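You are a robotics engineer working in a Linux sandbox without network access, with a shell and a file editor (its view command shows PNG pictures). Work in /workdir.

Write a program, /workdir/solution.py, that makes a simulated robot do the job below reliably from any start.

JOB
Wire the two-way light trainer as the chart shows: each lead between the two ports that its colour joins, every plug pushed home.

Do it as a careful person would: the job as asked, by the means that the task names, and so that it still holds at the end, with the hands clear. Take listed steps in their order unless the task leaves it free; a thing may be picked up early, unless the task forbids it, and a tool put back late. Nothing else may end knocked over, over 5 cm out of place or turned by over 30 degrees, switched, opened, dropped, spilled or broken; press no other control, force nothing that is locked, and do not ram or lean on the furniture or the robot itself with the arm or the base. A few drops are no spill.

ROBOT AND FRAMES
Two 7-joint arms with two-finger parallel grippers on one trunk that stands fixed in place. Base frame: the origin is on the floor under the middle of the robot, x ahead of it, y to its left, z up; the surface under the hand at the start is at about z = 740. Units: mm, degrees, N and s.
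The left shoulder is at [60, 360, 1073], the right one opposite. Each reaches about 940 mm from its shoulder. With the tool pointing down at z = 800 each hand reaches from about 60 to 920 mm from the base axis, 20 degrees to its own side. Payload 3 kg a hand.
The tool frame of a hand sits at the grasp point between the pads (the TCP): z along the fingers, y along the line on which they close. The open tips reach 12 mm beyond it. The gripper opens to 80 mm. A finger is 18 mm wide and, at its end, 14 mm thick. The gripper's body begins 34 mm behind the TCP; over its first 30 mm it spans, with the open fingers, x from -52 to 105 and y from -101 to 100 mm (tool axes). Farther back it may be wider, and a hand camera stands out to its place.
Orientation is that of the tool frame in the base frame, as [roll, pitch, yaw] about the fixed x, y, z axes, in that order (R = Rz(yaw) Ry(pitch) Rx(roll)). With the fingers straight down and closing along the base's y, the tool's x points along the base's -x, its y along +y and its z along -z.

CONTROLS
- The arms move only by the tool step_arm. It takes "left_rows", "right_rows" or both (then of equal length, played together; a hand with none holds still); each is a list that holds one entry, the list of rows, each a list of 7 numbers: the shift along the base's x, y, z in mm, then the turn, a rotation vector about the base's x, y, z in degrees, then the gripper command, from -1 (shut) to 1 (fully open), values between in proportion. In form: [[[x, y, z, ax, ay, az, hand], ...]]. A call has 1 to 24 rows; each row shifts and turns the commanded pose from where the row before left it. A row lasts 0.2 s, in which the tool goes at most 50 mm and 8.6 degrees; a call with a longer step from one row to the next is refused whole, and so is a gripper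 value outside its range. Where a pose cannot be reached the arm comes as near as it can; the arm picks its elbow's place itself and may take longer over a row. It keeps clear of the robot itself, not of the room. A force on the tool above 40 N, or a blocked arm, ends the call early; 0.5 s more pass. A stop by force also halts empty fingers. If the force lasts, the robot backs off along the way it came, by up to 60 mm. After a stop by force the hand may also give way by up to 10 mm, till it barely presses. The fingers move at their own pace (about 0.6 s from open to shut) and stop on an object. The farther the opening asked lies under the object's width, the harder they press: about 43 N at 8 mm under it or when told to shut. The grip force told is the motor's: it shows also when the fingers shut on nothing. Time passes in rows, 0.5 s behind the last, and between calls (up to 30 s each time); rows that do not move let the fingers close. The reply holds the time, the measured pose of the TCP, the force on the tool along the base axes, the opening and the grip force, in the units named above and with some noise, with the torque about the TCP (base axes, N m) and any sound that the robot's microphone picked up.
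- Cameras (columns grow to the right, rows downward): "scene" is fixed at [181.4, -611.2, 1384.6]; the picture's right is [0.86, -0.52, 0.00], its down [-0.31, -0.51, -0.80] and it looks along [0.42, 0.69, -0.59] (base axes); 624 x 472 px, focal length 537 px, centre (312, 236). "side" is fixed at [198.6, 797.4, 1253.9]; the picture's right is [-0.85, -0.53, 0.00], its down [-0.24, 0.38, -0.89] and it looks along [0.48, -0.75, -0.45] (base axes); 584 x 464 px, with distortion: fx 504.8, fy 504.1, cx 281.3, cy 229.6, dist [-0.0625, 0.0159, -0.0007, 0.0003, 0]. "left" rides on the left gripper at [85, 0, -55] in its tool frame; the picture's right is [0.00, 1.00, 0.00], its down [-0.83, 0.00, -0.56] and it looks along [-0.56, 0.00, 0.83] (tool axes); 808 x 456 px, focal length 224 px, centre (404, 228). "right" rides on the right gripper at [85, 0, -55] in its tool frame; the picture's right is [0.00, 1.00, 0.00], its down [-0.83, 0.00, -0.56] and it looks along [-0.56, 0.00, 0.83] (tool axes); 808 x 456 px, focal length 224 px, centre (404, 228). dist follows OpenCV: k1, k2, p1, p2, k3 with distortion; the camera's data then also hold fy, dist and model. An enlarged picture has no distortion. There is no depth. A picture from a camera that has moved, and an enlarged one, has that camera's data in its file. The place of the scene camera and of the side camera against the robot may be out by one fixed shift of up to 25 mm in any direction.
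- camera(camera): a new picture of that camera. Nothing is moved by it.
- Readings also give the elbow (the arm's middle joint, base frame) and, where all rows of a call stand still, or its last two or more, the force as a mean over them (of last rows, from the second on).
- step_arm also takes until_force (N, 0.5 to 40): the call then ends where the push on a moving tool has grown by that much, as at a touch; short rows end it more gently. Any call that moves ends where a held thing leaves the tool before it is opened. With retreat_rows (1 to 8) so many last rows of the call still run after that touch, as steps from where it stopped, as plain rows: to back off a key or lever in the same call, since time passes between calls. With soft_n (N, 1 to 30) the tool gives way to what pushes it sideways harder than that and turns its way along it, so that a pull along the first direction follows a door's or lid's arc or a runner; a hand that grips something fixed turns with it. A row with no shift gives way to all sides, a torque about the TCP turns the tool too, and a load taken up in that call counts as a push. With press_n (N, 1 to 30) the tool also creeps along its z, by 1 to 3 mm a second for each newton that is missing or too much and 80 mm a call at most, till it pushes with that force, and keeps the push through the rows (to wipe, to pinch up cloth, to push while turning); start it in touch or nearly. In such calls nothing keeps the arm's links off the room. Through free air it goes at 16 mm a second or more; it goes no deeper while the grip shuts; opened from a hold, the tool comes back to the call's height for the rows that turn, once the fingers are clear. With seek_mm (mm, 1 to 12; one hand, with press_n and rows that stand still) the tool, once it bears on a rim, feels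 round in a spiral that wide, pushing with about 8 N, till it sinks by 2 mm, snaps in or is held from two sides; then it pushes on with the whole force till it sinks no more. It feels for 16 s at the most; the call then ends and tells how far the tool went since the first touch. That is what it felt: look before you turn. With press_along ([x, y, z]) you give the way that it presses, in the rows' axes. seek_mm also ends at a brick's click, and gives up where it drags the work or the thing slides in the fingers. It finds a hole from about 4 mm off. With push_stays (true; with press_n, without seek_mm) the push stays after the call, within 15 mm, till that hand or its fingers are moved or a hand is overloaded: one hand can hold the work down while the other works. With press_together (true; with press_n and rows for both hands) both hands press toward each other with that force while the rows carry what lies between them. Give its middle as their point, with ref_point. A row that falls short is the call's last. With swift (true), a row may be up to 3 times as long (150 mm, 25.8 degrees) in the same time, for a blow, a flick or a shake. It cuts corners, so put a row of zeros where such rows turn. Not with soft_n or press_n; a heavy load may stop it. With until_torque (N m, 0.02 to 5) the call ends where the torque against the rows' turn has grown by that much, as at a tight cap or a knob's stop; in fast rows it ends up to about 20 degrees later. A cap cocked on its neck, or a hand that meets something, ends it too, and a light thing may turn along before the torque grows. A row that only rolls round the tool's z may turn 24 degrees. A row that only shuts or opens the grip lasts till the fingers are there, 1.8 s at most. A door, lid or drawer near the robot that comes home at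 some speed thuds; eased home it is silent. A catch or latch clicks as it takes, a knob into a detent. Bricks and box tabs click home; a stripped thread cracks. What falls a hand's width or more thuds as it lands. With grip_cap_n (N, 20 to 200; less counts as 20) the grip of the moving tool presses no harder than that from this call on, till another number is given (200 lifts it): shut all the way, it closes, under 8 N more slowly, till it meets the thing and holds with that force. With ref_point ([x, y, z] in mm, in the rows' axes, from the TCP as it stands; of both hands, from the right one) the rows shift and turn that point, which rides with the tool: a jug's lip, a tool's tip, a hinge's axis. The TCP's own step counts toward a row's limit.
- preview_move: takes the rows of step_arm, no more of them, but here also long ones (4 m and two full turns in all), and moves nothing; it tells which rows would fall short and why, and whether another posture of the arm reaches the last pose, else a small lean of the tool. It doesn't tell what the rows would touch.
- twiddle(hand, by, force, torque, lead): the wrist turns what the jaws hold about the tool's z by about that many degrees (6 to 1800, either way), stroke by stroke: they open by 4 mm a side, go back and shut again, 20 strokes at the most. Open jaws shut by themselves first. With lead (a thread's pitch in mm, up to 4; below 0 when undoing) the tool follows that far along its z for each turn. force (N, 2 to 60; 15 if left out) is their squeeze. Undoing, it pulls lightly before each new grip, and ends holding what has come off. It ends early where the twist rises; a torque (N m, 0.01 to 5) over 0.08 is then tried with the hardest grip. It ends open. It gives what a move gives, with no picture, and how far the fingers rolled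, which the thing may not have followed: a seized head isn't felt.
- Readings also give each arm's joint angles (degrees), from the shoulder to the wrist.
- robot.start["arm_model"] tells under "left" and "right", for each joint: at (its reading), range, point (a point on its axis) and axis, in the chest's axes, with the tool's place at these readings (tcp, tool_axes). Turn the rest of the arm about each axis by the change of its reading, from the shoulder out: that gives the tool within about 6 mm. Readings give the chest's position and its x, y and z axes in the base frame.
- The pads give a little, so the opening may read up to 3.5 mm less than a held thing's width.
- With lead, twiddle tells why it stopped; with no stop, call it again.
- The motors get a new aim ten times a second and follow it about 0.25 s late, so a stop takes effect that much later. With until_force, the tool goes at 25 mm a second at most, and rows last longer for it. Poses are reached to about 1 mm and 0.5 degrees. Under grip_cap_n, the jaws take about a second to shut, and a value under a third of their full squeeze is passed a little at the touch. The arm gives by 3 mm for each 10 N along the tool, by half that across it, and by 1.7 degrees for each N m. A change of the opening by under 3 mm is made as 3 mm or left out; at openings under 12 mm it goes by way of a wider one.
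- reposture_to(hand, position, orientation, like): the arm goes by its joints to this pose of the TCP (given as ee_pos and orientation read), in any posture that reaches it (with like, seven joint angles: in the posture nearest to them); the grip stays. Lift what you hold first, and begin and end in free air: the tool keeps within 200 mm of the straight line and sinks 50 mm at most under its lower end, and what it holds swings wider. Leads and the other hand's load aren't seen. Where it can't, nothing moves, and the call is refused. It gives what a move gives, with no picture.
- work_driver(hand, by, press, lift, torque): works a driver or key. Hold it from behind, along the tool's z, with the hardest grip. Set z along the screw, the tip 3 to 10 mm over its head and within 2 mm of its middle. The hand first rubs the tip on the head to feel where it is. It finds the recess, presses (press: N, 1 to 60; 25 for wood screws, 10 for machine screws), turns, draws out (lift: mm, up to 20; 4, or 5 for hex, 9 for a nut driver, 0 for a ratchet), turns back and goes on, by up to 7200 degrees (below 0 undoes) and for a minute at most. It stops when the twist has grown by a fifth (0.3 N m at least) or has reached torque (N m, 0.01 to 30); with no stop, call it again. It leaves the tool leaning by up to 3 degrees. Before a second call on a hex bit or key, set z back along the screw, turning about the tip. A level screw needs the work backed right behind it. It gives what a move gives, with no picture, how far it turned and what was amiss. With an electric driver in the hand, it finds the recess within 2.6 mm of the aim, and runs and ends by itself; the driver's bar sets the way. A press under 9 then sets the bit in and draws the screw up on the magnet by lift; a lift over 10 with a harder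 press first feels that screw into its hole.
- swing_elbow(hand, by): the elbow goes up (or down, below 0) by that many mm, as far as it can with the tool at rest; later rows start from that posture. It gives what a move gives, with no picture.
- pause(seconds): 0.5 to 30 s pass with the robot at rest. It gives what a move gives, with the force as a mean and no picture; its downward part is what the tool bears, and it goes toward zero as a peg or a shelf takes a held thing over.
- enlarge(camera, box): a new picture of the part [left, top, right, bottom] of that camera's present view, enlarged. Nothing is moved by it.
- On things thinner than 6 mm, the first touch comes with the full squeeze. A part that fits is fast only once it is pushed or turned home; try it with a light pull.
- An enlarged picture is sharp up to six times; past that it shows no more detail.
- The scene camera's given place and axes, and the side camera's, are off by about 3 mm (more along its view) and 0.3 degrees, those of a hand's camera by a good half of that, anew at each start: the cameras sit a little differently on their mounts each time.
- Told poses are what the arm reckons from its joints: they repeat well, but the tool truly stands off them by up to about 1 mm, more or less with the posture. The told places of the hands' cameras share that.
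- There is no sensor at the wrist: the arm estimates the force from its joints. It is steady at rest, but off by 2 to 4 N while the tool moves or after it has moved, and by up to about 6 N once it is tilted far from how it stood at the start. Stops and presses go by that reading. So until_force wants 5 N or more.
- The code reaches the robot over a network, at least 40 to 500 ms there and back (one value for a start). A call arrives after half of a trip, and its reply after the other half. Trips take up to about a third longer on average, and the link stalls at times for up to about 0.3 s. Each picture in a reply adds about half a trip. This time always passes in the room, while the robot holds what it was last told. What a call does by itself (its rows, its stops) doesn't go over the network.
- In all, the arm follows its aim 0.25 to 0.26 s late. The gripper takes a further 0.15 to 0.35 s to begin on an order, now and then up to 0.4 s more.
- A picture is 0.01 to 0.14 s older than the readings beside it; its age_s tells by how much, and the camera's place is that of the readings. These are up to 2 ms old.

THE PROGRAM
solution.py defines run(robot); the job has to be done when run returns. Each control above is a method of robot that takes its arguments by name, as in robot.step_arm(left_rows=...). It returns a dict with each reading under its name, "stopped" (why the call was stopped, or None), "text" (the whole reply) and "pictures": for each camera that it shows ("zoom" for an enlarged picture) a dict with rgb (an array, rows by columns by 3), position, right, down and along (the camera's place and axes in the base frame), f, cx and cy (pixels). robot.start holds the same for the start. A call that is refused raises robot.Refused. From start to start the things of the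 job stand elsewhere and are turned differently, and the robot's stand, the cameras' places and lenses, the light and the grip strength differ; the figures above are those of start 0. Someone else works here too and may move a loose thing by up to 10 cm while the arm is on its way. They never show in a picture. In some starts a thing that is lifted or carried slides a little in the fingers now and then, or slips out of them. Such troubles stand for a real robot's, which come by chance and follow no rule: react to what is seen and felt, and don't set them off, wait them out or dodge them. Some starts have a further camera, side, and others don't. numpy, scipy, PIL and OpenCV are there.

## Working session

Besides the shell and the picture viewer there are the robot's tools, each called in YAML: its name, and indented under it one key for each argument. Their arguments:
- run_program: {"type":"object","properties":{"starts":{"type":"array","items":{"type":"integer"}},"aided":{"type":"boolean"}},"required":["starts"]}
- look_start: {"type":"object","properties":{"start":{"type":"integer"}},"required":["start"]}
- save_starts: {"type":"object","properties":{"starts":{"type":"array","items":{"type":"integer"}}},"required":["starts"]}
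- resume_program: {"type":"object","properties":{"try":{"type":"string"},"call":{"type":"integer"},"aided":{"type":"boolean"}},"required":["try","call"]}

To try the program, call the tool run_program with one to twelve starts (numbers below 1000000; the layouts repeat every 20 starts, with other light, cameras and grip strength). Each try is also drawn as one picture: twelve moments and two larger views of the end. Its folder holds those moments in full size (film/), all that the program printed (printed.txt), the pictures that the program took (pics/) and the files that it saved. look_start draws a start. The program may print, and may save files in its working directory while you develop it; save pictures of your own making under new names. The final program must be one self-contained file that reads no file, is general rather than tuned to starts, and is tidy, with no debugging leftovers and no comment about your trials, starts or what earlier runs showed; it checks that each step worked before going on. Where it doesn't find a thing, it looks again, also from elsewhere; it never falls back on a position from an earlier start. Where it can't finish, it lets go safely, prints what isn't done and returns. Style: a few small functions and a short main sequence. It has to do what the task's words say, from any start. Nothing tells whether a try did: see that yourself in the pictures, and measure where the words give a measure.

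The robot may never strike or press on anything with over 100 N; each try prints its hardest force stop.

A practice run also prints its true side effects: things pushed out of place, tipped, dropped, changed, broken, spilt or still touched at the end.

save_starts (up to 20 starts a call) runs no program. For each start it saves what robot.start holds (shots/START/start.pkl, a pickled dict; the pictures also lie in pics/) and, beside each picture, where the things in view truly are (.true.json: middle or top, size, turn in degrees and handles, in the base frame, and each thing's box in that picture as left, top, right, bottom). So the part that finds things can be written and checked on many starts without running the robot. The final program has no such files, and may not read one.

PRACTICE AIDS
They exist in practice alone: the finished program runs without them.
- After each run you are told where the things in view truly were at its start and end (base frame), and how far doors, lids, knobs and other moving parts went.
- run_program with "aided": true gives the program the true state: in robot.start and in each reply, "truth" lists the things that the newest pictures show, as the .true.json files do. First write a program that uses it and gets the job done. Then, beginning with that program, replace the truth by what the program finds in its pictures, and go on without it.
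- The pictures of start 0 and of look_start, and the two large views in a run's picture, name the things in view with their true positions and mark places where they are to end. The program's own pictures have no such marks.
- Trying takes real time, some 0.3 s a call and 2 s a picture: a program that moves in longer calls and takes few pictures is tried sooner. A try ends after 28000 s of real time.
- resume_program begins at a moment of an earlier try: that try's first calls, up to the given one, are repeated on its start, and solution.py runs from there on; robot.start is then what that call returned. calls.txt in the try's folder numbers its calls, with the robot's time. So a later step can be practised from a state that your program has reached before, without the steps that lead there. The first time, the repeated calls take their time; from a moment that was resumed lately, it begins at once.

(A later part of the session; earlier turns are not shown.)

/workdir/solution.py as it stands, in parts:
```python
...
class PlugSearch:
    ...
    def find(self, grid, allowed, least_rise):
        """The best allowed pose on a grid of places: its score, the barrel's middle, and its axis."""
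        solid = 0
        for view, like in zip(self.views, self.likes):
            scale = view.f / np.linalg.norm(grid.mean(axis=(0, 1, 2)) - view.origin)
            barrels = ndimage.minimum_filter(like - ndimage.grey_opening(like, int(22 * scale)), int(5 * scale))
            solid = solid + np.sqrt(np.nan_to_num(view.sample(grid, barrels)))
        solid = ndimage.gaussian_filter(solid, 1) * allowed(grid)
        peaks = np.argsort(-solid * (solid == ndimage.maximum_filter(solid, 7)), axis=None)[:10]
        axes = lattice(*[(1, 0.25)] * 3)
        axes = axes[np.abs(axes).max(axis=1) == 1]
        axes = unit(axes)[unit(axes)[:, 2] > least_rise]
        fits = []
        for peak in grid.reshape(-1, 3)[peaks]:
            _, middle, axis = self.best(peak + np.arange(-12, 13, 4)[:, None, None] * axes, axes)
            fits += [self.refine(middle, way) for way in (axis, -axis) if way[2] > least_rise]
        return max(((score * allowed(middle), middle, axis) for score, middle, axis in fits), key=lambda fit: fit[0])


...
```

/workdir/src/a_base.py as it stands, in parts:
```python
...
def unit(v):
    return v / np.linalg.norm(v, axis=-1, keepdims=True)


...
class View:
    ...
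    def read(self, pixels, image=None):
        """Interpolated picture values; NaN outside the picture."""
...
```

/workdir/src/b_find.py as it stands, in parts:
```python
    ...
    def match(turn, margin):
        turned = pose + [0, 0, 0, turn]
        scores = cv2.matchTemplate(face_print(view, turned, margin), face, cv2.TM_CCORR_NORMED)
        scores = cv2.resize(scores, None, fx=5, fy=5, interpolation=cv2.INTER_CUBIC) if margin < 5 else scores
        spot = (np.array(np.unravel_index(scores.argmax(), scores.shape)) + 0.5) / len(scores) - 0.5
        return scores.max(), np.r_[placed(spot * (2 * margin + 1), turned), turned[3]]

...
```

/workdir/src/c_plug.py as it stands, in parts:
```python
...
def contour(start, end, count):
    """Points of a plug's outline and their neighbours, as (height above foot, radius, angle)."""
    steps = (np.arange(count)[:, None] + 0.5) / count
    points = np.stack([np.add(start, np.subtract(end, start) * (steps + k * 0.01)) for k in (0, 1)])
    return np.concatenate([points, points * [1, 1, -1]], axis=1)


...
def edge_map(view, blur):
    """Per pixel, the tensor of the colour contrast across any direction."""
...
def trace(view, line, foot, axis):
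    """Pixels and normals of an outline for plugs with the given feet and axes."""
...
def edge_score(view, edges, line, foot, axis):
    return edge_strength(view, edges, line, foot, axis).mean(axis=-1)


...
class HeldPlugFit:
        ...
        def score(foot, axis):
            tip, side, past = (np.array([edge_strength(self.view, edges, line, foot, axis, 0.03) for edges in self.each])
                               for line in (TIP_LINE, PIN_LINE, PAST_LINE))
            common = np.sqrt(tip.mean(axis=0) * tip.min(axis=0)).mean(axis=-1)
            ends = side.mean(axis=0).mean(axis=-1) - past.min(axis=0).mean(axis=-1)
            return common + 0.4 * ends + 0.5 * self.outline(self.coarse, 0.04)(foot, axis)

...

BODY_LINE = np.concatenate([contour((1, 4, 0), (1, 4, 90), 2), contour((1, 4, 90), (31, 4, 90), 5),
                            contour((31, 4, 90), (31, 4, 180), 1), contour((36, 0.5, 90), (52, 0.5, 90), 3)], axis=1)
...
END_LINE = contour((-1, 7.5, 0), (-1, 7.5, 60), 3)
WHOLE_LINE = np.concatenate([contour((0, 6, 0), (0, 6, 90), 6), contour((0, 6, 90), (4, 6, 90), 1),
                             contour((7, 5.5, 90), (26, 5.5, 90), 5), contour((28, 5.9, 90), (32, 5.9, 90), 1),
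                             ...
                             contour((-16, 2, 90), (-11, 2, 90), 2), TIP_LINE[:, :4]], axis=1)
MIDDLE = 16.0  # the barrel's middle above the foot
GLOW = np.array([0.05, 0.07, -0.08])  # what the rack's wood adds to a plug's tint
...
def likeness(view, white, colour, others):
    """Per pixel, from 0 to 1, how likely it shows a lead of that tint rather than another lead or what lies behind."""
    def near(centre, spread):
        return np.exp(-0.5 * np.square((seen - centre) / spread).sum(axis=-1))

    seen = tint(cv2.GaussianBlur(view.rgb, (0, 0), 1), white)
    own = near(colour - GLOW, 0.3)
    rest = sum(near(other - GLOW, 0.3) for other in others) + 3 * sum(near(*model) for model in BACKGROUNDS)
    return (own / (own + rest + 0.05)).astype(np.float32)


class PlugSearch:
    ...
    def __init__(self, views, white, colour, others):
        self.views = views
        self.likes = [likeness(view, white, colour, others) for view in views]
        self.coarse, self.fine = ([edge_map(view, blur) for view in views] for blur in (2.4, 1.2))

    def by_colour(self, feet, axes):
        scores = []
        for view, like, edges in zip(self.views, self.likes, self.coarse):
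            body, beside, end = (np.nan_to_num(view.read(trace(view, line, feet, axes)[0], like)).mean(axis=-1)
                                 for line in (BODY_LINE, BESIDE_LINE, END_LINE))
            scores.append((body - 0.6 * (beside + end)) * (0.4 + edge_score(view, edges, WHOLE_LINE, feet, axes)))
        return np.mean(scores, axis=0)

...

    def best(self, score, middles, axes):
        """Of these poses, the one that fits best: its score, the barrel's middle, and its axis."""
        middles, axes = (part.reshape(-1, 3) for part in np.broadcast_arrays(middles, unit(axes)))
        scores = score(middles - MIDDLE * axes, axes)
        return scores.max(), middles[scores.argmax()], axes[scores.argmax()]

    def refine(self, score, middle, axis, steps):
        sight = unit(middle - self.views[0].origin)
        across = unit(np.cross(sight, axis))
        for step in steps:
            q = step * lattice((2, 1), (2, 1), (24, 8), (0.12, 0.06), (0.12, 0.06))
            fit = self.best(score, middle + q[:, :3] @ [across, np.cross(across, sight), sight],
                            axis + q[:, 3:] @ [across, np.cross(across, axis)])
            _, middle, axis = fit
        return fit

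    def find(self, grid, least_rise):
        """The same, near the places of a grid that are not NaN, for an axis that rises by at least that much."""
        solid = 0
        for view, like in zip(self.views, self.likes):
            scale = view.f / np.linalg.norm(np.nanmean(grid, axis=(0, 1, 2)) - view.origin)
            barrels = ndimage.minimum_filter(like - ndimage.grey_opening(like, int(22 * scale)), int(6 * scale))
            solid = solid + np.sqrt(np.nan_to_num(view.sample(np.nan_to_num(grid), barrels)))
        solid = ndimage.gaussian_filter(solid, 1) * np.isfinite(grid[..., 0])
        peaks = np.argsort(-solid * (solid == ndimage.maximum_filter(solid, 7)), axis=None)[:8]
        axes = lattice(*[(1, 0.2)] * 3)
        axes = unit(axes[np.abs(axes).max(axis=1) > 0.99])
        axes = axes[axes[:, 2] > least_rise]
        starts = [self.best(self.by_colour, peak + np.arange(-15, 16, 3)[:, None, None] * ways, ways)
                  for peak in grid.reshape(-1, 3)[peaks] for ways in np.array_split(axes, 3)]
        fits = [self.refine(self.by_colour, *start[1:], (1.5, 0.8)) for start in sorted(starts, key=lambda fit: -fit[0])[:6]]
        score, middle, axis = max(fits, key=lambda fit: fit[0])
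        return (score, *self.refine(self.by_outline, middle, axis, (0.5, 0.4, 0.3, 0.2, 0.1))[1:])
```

View /workdir/tmp/a.jpg

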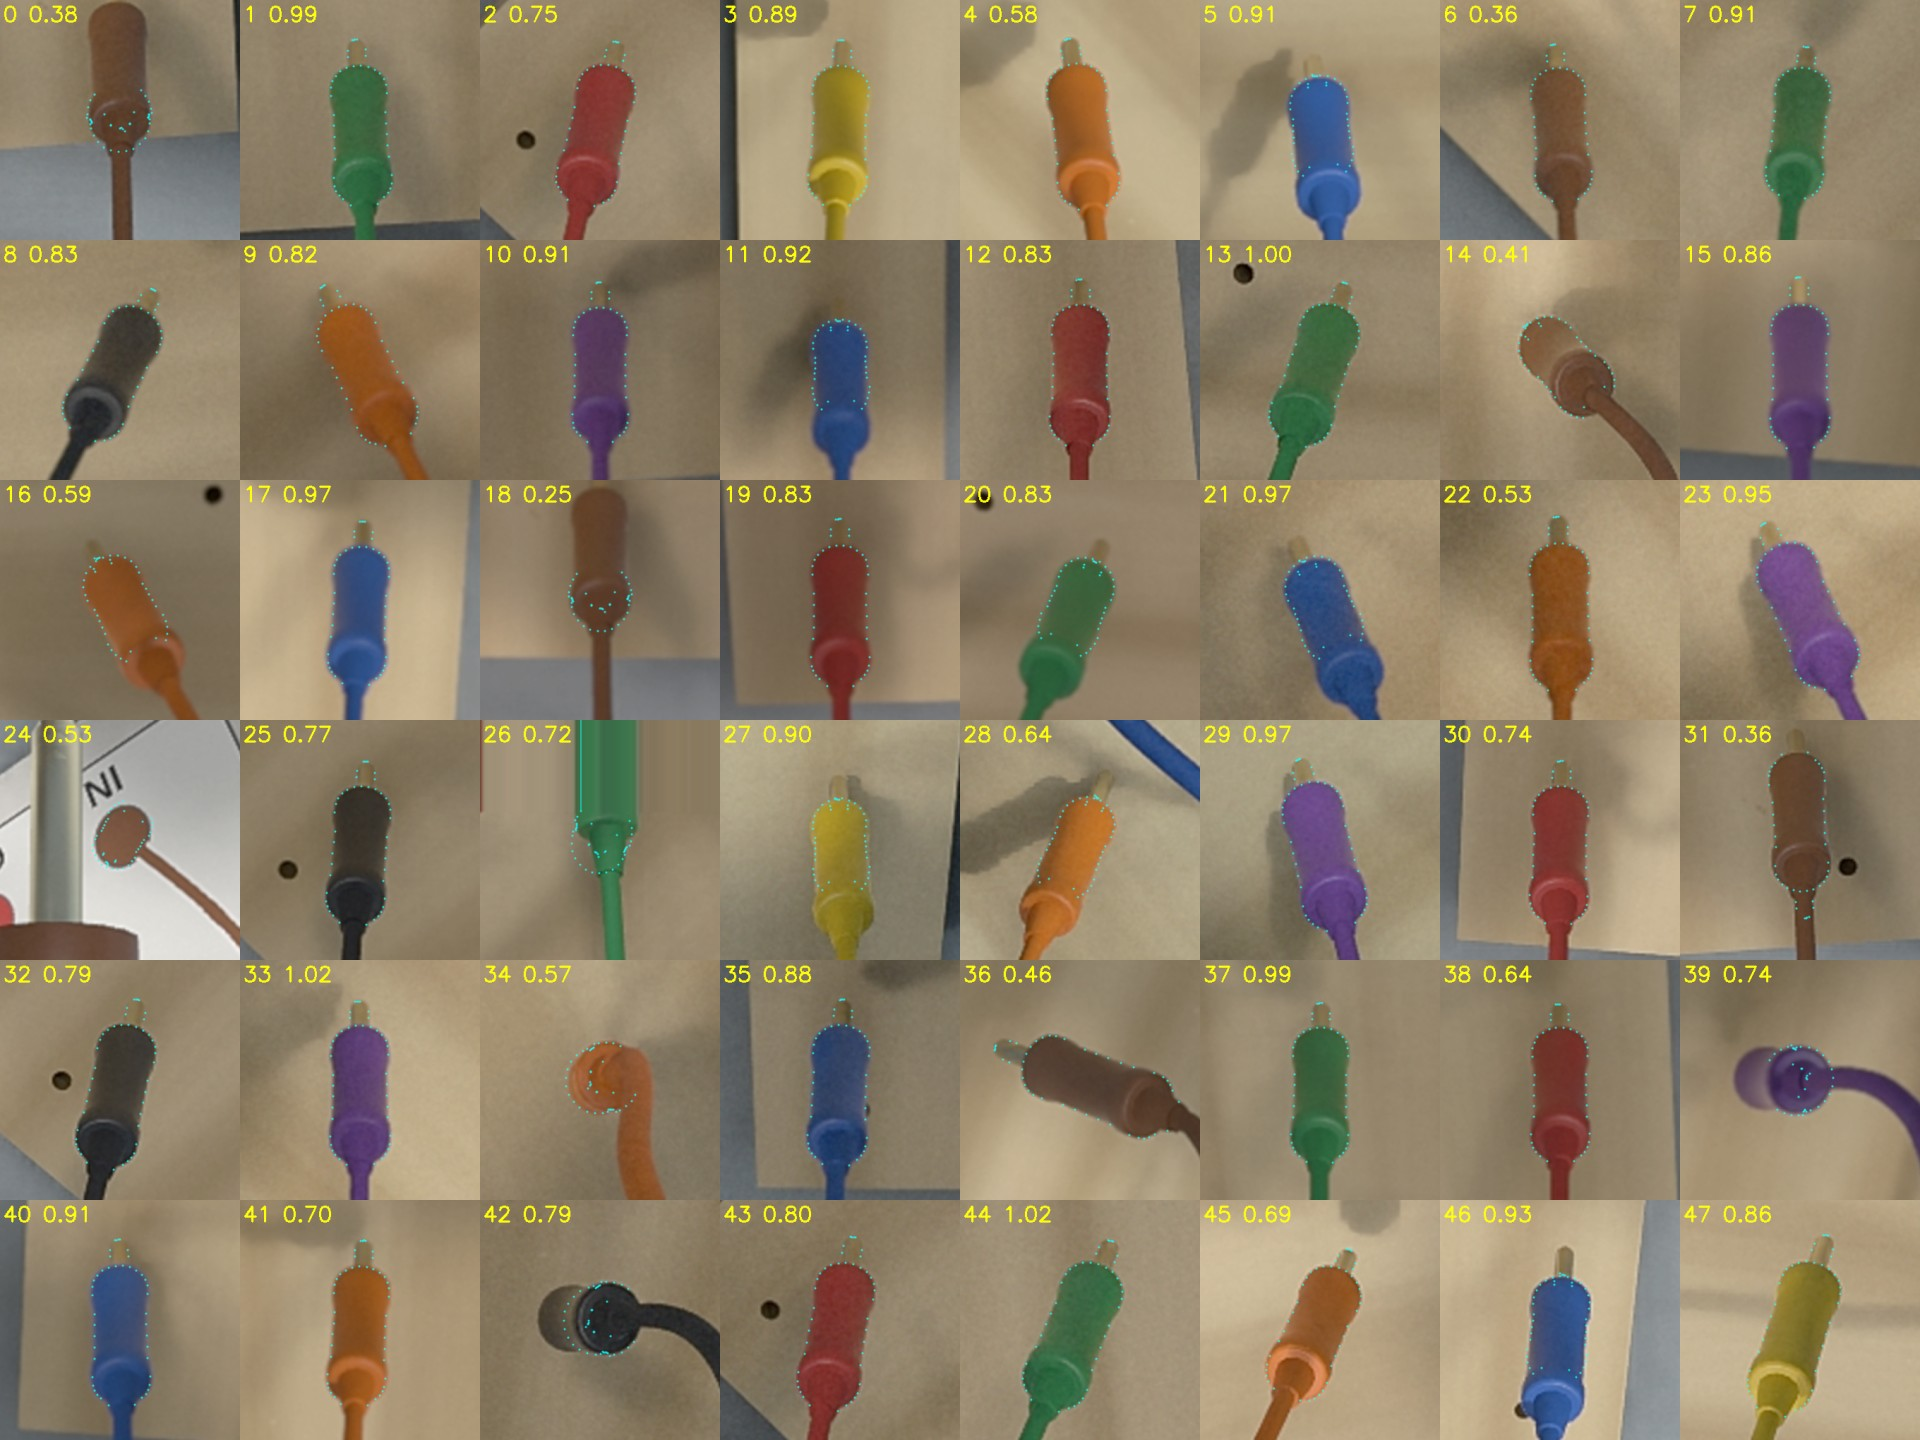

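```bash
cd /workdir && python3 - <<'E'
p='src/c_plug.py'; s=open(p).read()
a=s.index("BODY_LINE ="); b=s.index("MIDDLE = 16.0")
s=s[:a]+'''BODY_LINE = np.concatenate([contour((1, 4, 90), (31, 4, 90), 5), contour((36, 0.5, 90), (56, 0.5, 90), 4)], axis=1)
BESIDE_LINE = np.concatenate([contour((0, 7.5, 90), (32, 7.5, 90), 3), contour((32, 7.5, 100), (32, 7.5, 145), 3),
                              contour((-1, 7.5, 0), (-1, 7.5, 60), 5), contour((-14, 1, 90), (-24, 1, 90), 2)], axis=1)
BARREL_LINE = np.concatenate([contour((0, 6, 0), (0, 6, 90), 6), contour((0, 6, 90), (4, 6, 90), 1),
                              contour((7, 5.5, 90), (26, 5.5, 90), 5), contour((28, 5.9, 90), (32, 5.9, 90), 1),
                              contour((32, 5.8, 90), (32, 5.8, 140), 5), contour((38, 2.8, 90), (40, 2.5, 90), 1)], axis=1)
'''+s[b:]
s=s.replace("near(other - GLOW, 0.3)","near(other - GLOW, 0.2)")
a=s.index("    def by_colour"); b=s.index("    def best(self, score")
s=s[:a]+'''    def match(self, feet, axes, fine):
        """How well poses fit.  The fine score leaves out the barrel's own colour, which would favour a smaller one."""
        scores = []
        for view, like, edges in zip(self.views, self.likes, self.edges[fine]):
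            body, beside = (np.nan_to_num(view.read(trace(view, line, feet, axes)[0], like), nan=0.2).mean(axis=-1)
                            for line in (BODY_LINE, BESIDE_LINE))
            outline = edge_score(view, edges, BARREL_LINE, feet, axes)
            sideways = np.linalg.norm(np.cross(axes, unit(feet - view.origin)), axis=-1)
            scores.append(outline - 0.6 * beside if fine else (body - 1.5 * beside) * (0.1 + outline + np.minimum(sideways, 0.5)))
        return np.mean(scores, axis=0)

'''+s[b:]
s=s.replace("self.coarse, self.fine = ([edge_map(view, blur) for view in views] for blur in (2.4, 1.2))","self.edges = [[edge_map(view, blur) for view in views] for blur in (2.4, 1.2)]")
s=s.replace("def best(self, score, middles, axes):","def best(self, middles, axes, fine=False):").replace("scores = score(middles - MIDDLE * axes, axes)","scores = self.match(middles - MIDDLE * axes, axes, fine)")
s=s.replace("def refine(self, score, middle, axis, steps):","def refine(self, middle, axis, fine):").replace("        for step in steps:\n","        for step in (0.5, 0.4, 0.3, 0.2, 0.1) if fine else (1.5, 0.8):\n")
s=s.replace("self.best(score, middle + q","self.best(middle + q").replace("np.cross(across, axis)])\n","np.cross(across, axis)], fine)\n")
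s=s.replace("self.best(self.by_colour, peak","self.best(peak").replace("self.refine(self.by_colour, *start[1:], (1.5, 0.8))","self.refine(*start[1:], False)").replace("self.refine(self.by_outline, middle, axis, (0.5, 0.4, 0.3, 0.2, 0.1))","self.refine(middle, axis, True)")
open(p,'w').write(s)
E
sed -i 's/WHOLE_LINE/np.concatenate([BARREL_LINE,TIP_LINE],axis=1)/; s/sc<.7/sc<.5/' dev/hang_test.py; OMP_NUM_THREADS=1 python3 dev/hang_test.py 2
```

```text
0 brown sc 0.72 tilt 25 dir 1 | true 16 lat 1.0 depth 24
6 brown sc 0.73 tilt 33 dir 3 | true 16 lat 3.8 depth 7
8 black sc 1.10 tilt 22 dir -36 | true 15 lat 0.3 depth 26
14 brown sc 0.74 tilt 19 dir 74 | true 16 lat 1.5 depth 17
18 brown sc 0.57 tilt 35 dir 1 | true 16 lat 3.4 depth 11
20 green sc 0.97 tilt 20 dir -31 | true 16 lat 0.7 depth 17
25 black sc 1.02 tilt 22 dir -2 | true 17 lat 1.0 depth 18
26 green sc 0.60 tilt 23 dir 17 | true 63 lat 118.0 depth 117
31 brown sc 0.69 tilt 29 dir 5 | true 16 lat 2.8 depth 7
42 black sc 0.93 tilt 22 dir 130 | true 17 lat 0.1 depth 27
46 blue sc 1.14 tilt 21 dir -11 | true 16 lat 1.3 depth 16
[[ 0.34  0.95  2.81]
 [ 5.88 10.18 23.87]
 [ 0.55  2.08  8.6 ]] 82.40935063362122
```

View /workdir/tmp/a.jpg

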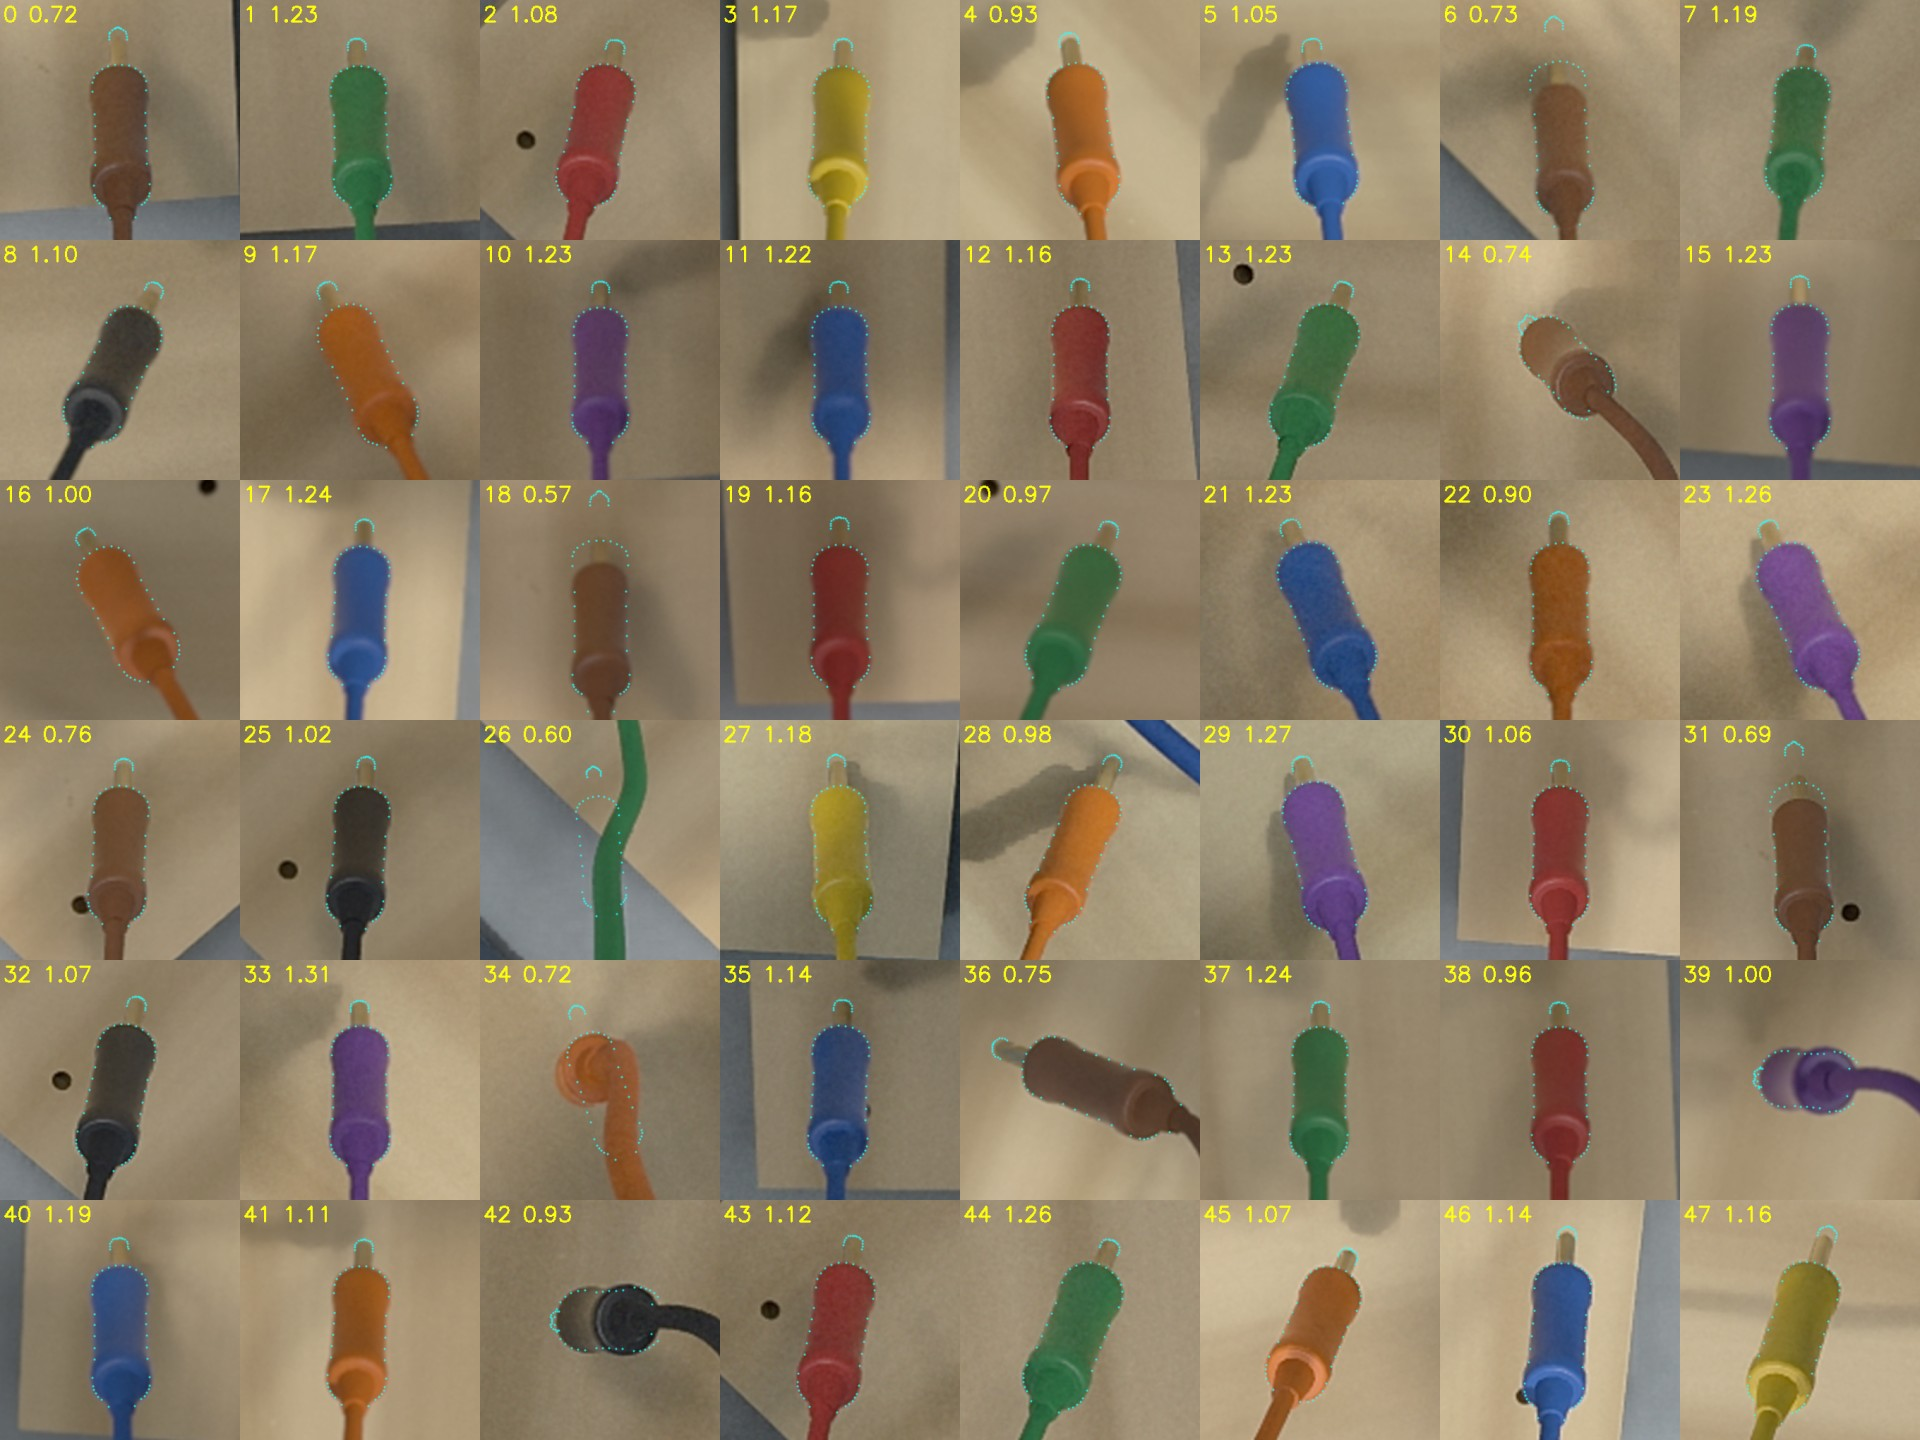

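```bash
cd /workdir && wc -l src/*.py && cat src/a_base.py
```

```text
  289 src/a_base.py
  184 src/b_find.py
  248 src/c_plug.py
  277 src/d_plan.py
  110 src/e_survey.py
  347 src/f_act.py
  127 src/g_fetch.py
   94 src/h_job.py
 1676 total
"""Wires the two-way light trainer as its chart shows.

A lead is walked from its rack to its ports one plug at a time, so that its other plug always
stands in a hole.  Everything is measured with the hand cameras.
"""
import contextlib
import functools
import heapq
import itertools
from collections import namedtuple

import cv2
import numpy as np
from scipy import ndimage
from scipy.optimize import least_squares, linear_sum_assignment
from scipy.spatial import cKDTree
from scipy.spatial.transform import Rotation as Rot

UP = np.array([0.0, 0.0, 1.0])
TABLE_Z = 740.0

# The trainer: its ports in its own frame (x away from the robot, y to the left).
PORT_NAMES = ['SUPPLY L', 'SUPPLY N', 'SUPPLY E', 'LAMP N', 'LAMP E', 'LAMP L', 'UPSTAIRS L1',
              'UPSTAIRS L2', 'UPSTAIRS COM', 'FUSE IN', 'FUSE OUT', 'METER IN', 'METER OUT',
              'DOWNSTAIRS L1', 'DOWNSTAIRS L2', 'DOWNSTAIRS COM']
PORTS = np.array([(55, y) for y in (148, 112, 76, 36, 0, -36, -76, -112, -148)]
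                 + [(-55, y) for y in (132, 92, 20, -20, -76, -112, -148)], float)
PORT_RADIUS = 7.5
PANEL_HEIGHT = 40.0
FACE = ((-82, 138), (-170, 170))

# A rack: its top and its holes in its own frame.
RACK_SIZE = np.array([305.0, 170.0])
RACK_HOLES = np.array([(x, y) for x in (-127.5, -42.5, 42.5, 127.5) for y in (-65, 65)])
RACK_HEIGHT = 22.0

# The chart: an A3 sheet that leans back and shows the ports as dots.
CHART_SCALE = 1.135
CHART_HALF_WIDTH = 210.0

# The hand, in its own frame.
FINGERTIP = np.array([0.0, 0.0, 12.0])
FREE_SIGHT = np.array([-0.35, 0.0, 0.94])
WRIST_ANGLES = np.arange(-195.0, 106.0, 12.0)
MAX_STRETCH = 712.0
TRAVEL_Z = 985.0


class Trouble(Exception):
    """A step did not work."""


class Snagged(Exception):
    """A lead hangs on a hand, which therefore has to stay where it is."""


def unit(v):
    return v / np.linalg.norm(v, axis=-1, keepdims=True)


def turn2(angle):
    return np.array([[np.cos(angle), -np.sin(angle)], [np.sin(angle), np.cos(angle)]])


def wrap(degrees):
    return (degrees + 180) % 360 - 180


def bearing(v):
    return np.degrees(np.arctan2(v[..., 1], v[..., 0]))


def at_height(xy, z):
    xy = np.asarray(xy, float)[..., :2]
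    return np.concatenate([xy, np.full(xy.shape[:-1] + (1,), float(z))], axis=-1)


def heading(yaw):
    yaw = np.radians(yaw)
    return np.stack([np.cos(yaw), np.sin(yaw), 0 * yaw], axis=-1)


def tool_axes(yaw, lean):
    """A hand's axes as rows: fingers down, the camera looking towards `yaw`, its side raised by `lean`."""
    yaw, lean = np.broadcast_arrays(yaw, np.radians(lean))
    back, cos, sin = -heading(yaw), np.cos(lean)[..., None], np.sin(lean)[..., None]
    return np.stack([cos * back + sin * UP, heading(yaw + 90), sin * back - cos * UP], axis=-2)


def attitude(yaw, lean=0.0):
    return Rot.from_matrix(tool_axes(yaw, lean).T)


def lattice(*ranges):
    """All combinations of values from (half width, step) ranges round zero."""
    axes = [np.arange(-round(half / step), round(half / step) + 1) * step for half, step in ranges]
    return np.stack(np.meshgrid(*axes, indexing='ij'), axis=-1).reshape(-1, len(axes))


def placed(points, pose):
    """Points of a level thing in the base frame, for its pose: x, y, z of its top and its turn."""
    return at_height(points @ turn2(pose[3]).T + pose[:2], pose[2])


def tint(rgb, white):
    """A colour as three numbers that change little with the light."""
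    red, green, blue = np.moveaxis(np.log(150 * rgb / white + 4), -1, 0)
    return np.stack([red - green, green - blue, 0.6 * np.maximum.reduce([red, green, blue])], axis=-1)


class View:
    """A picture with its camera's place in the base frame."""

    def __init__(self, picture, mount=np.zeros(6), pixels=True):
        self.picture = picture
        self.rgb = np.asarray(picture['rgb'], np.float32) if pixels else None
        told = np.array([picture['right'], picture['down'], picture['along']], float)
        self.axes = Rot.from_rotvec(mount[3:], degrees=True).as_matrix() @ told
        self.origin = np.asarray(picture['position'], float) + mount[:3] @ told
        self.f = picture['f']
        self.centre = np.array([picture['cx'], picture['cy']], float)

    def project(self, points):
        v = (np.asarray(points, float) - self.origin) @ self.axes.T
        return self.centre + self.f * v[..., :2] / np.maximum(v[..., 2:], 1e-3)

    def rays(self, pixels):
        v = (np.asarray(pixels, float) - self.centre) / self.f
        return unit(v @ self.axes[:2] + self.axes[2])

    def on_level(self, pixels, z):
        rays = self.rays(pixels)
        return self.origin + rays * (z - self.origin[2]) / rays[..., 2:]

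    def read(self, pixels, image=None):
        """Interpolated picture values; NaN outside the picture."""
        image = self.rgb if image is None else image
        flat = np.clip(np.reshape(pixels, (-1, 2)) - 0.5, -9, 9999).astype(np.float32)
        count = len(flat)
        grid = np.pad(flat, ((0, -count % 256), (0, 0))).reshape(-1, 256, 2)
        values = cv2.remap(image, grid, None, cv2.INTER_LINEAR, borderValue=(np.nan,) * 4)
        return values.reshape(grid.shape[0] * 256, -1)[:count].reshape(
            np.shape(pixels)[:-1] + image.shape[2:])

    def sample(self, points, image=None):
        return self.read(self.project(points), image)

    def from_above(self, low, high, z, step=1.0):
        """The level z as a map: index [i, j] lies at low + step * (i, j)."""
        grid = np.mgrid[low[0]:high[0]:step, low[1]:high[1]:step].transpose(1, 2, 0)
        return self.sample(at_height(grid, z))


class Hand:
    """One arm with its gripper and camera."""

    def __init__(self, robot, name):
        self.robot, self.name = robot, name
        self.side = 1 if name == 'left' else -1
        self.shoulder = np.add(robot.start['arm_model'][name]['point'][0], robot.start['chest position'])
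        self.mount = np.zeros(6)
        self.white = np.ones(3)
        self.opening = 80.0
        self.heard = ''
        self.take(robot.start)
        picture, inward = robot.start['pictures'][name], self.rot.inv().apply
        self.camera = {key: inward(picture[key]) for key in ('right', 'down', 'along')}  # in the hand's own frame
        self.camera['position'] = inward(picture['position'] - self.pos)
        self.eye = self.own(View(picture))

    def take(self, reply):
        self.reply = reply
        self.heard += reply.get('heard') or ''
        self.pos = np.array(reply[self.name + '_ee_pos'], float)
        self.rot = Rot.from_euler('xyz', reply[self.name + '_orientation'], degrees=True)
        self.force = np.array(reply[self.name + '_contact_force'], float)
        self.width = reply[self.name + '_grip_width']
        self.joints = reply[self.name + '_joint angles']

    def own(self, view):
        """One of its camera's views, in the hand's own frame."""
        return View({**view.picture, **self.camera}, self.mount)

    def yaw_for(self, pos, wrist):
        """The yaw at `pos` for that angle of the last joint."""
        return bearing(pos - self.shoulder) + self.side * wrist

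    @property
    def yaw(self):
        """The present yaw, counted so that the wrist can turn straight on to any other."""
        middle = self.yaw_for(self.pos, np.mean(WRIST_ANGLES))
        return middle + wrap(bearing(self.rot.apply([0, 1, 0])) - 90 - middle)

    @property
    def lean(self):
        return np.degrees(np.arcsin(self.rot.apply([1, 0, 0])[2]))

    def stretch(self, pos, pointing):
        """How far the wrist is from the shoulder with the fingers there, pointing that way."""
        arm = pos - 210 * pointing - self.shoulder
        along = (arm * pointing).sum(axis=-1)
        return np.hypot(along, np.linalg.norm(arm - along[..., None] * pointing, axis=-1) - 88)

    def within_reach(self, pos, rot):
        """That pose, drawn in towards the shoulder if the arm would not reach it."""
        excess = max(self.stretch(pos, rot.apply(UP)) - MAX_STRETCH, 0)
        return pos - 1.1 * excess * unit(at_height(pos - self.shoulder, 0)), rot

    def play(self, steps, **options):
        """Plays rows of shift and turn; False if the arm was stopped on the way."""
        rows = [[float(v) for v in step] + [self.opening / 40 - 1] for step in steps]
        for first in range(0, len(rows), 24):
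            self.take(self.robot.step_arm(**{self.name + '_rows': [rows[first:first + 24]]}, **options))
            if self.reply['stopped']:
                return False
        return True

    def follow(self, poses, stride=40.0, **options):
        steps, pos, rot = [], self.pos, self.rot
        for next_pos, next_rot in poses:
            step = np.r_[next_pos - pos, (next_rot * rot.inv()).as_rotvec(degrees=True)]
            count = int(max(np.linalg.norm(step[:3]) / stride, np.linalg.norm(step[3:]) / 8.4)) + 1
            steps += [step / count] * count
            pos, rot = np.asarray(next_pos, float), next_rot
        return self.play(steps, **options)

    def go(self, pos, rot=None, **options):
        return self.follow([(pos, self.rot if rot is None else rot)], **options)

    def travel(self, pos, yaw, lean=0.0):
        """Goes to a pose over the leads: up, across and down.  False if it did not get there."""
        first = np.r_[self.pos[:2], max(self.pos[2], TRAVEL_Z), self.yaw, self.lean]
        last = np.r_[pos[:2], max(pos[2], TRAVEL_Z), yaw, lean]
        count = int(max(np.linalg.norm((last - first)[:3]) / 45, np.linalg.norm((last - first)[3:]) / 8.2)) + 1
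        poses = [(q[:3], attitude(*q[3:])) for q in np.linspace(first, last, count + 1)] + [(pos, attitude(yaw, lean))]
        self.follow([self.within_reach(*pose) for pose in poses], stride=46)
        return self.is_at(*poses[-1])

    def straighten(self):
        """Undoes the twist that the upper arm gathers as the hand turns to and fro."""
        if abs(self.joints[2]) < 25:
            return
        self.go(*self.within_reach(at_height(self.pos, 1070), self.rot))
        outward = bearing(self.pos - self.shoulder)
        like = [-self.side * outward, 20, 0, 110, 0, 50, self.side * (self.yaw - outward)]
        try:
            self.take(self.robot.reposture_to(hand=self.name, position=self.pos.tolist(), like=[float(v) for v in like],
                                              orientation=self.rot.as_euler('xyz', degrees=True).tolist()))
        except self.robot.Refused as refusal:
            dlog('note', 'refused', refusal)
        dlog('straight', np.array(self.joints), self.reply['stopped'])

    def is_at(self, pos, rot):
        return np.linalg.norm(self.pos - pos) < 12 and (self.rot * rot.inv()).magnitude() < 0.05

    def glide(self, points, force):
        """Goes through the points slowly; False if it met that force on the way."""
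        return self.follow([self.within_reach(point, self.rot) for point in points], stride=10, until_force=force)

    def creep(self, points, force):
        """The same more slowly still, so that it stops before a taut lead draws a plug."""
        return self.follow([self.within_reach(point, self.rot) for point in points], stride=2.4, until_force=force)

    def press(self, poses, force):
        """Goes through the poses in small steps while it presses down with that force."""
        return self.follow([(self.pos, self.rot)] * 3 + poses, stride=1.6, press_n=force, press_along=[0, 0, -1])

    def grip(self, opening):
        self.opening = opening
        self.play([np.zeros(6)])

    def box_round(self, target, height):
        """The part of the camera's picture that shows `height` mm at `target`."""
        spot = self.rot.inv().apply(target - self.pos)
        size = np.array(self.eye.rgb.shape[1::-1])
        part = size * min(1.0, self.eye.f * height / np.linalg.norm(spot - self.eye.origin) / size[1])
        corner = np.clip(self.eye.project(spot) - part / 2, 0, size - part)
        return [int(v) for v in (*corner, *(corner + part))]

    def look(self, box=None):
        reply = self.robot.camera(camera=self.name) if box is None else self.robot.enlarge(camera=self.name, box=box)
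        self.heard += reply.get('heard') or ''
        place = self.pos + self.rot.apply(self.camera['position'])  # so that sight and motion share one frame
        return View({**reply['pictures'][self.name if box is None else 'zoom'], 'position': place}, self.mount)

    def look_from(self, target, yaw, lean, distance, height):
        """Brings `target` into the part of the picture that the fingers leave free, and looks."""
        self.travel(target - attitude(yaw, lean).apply(self.eye.origin + distance * FREE_SIGHT), yaw, lean)
        return self.look(self.box_round(target, height))
```

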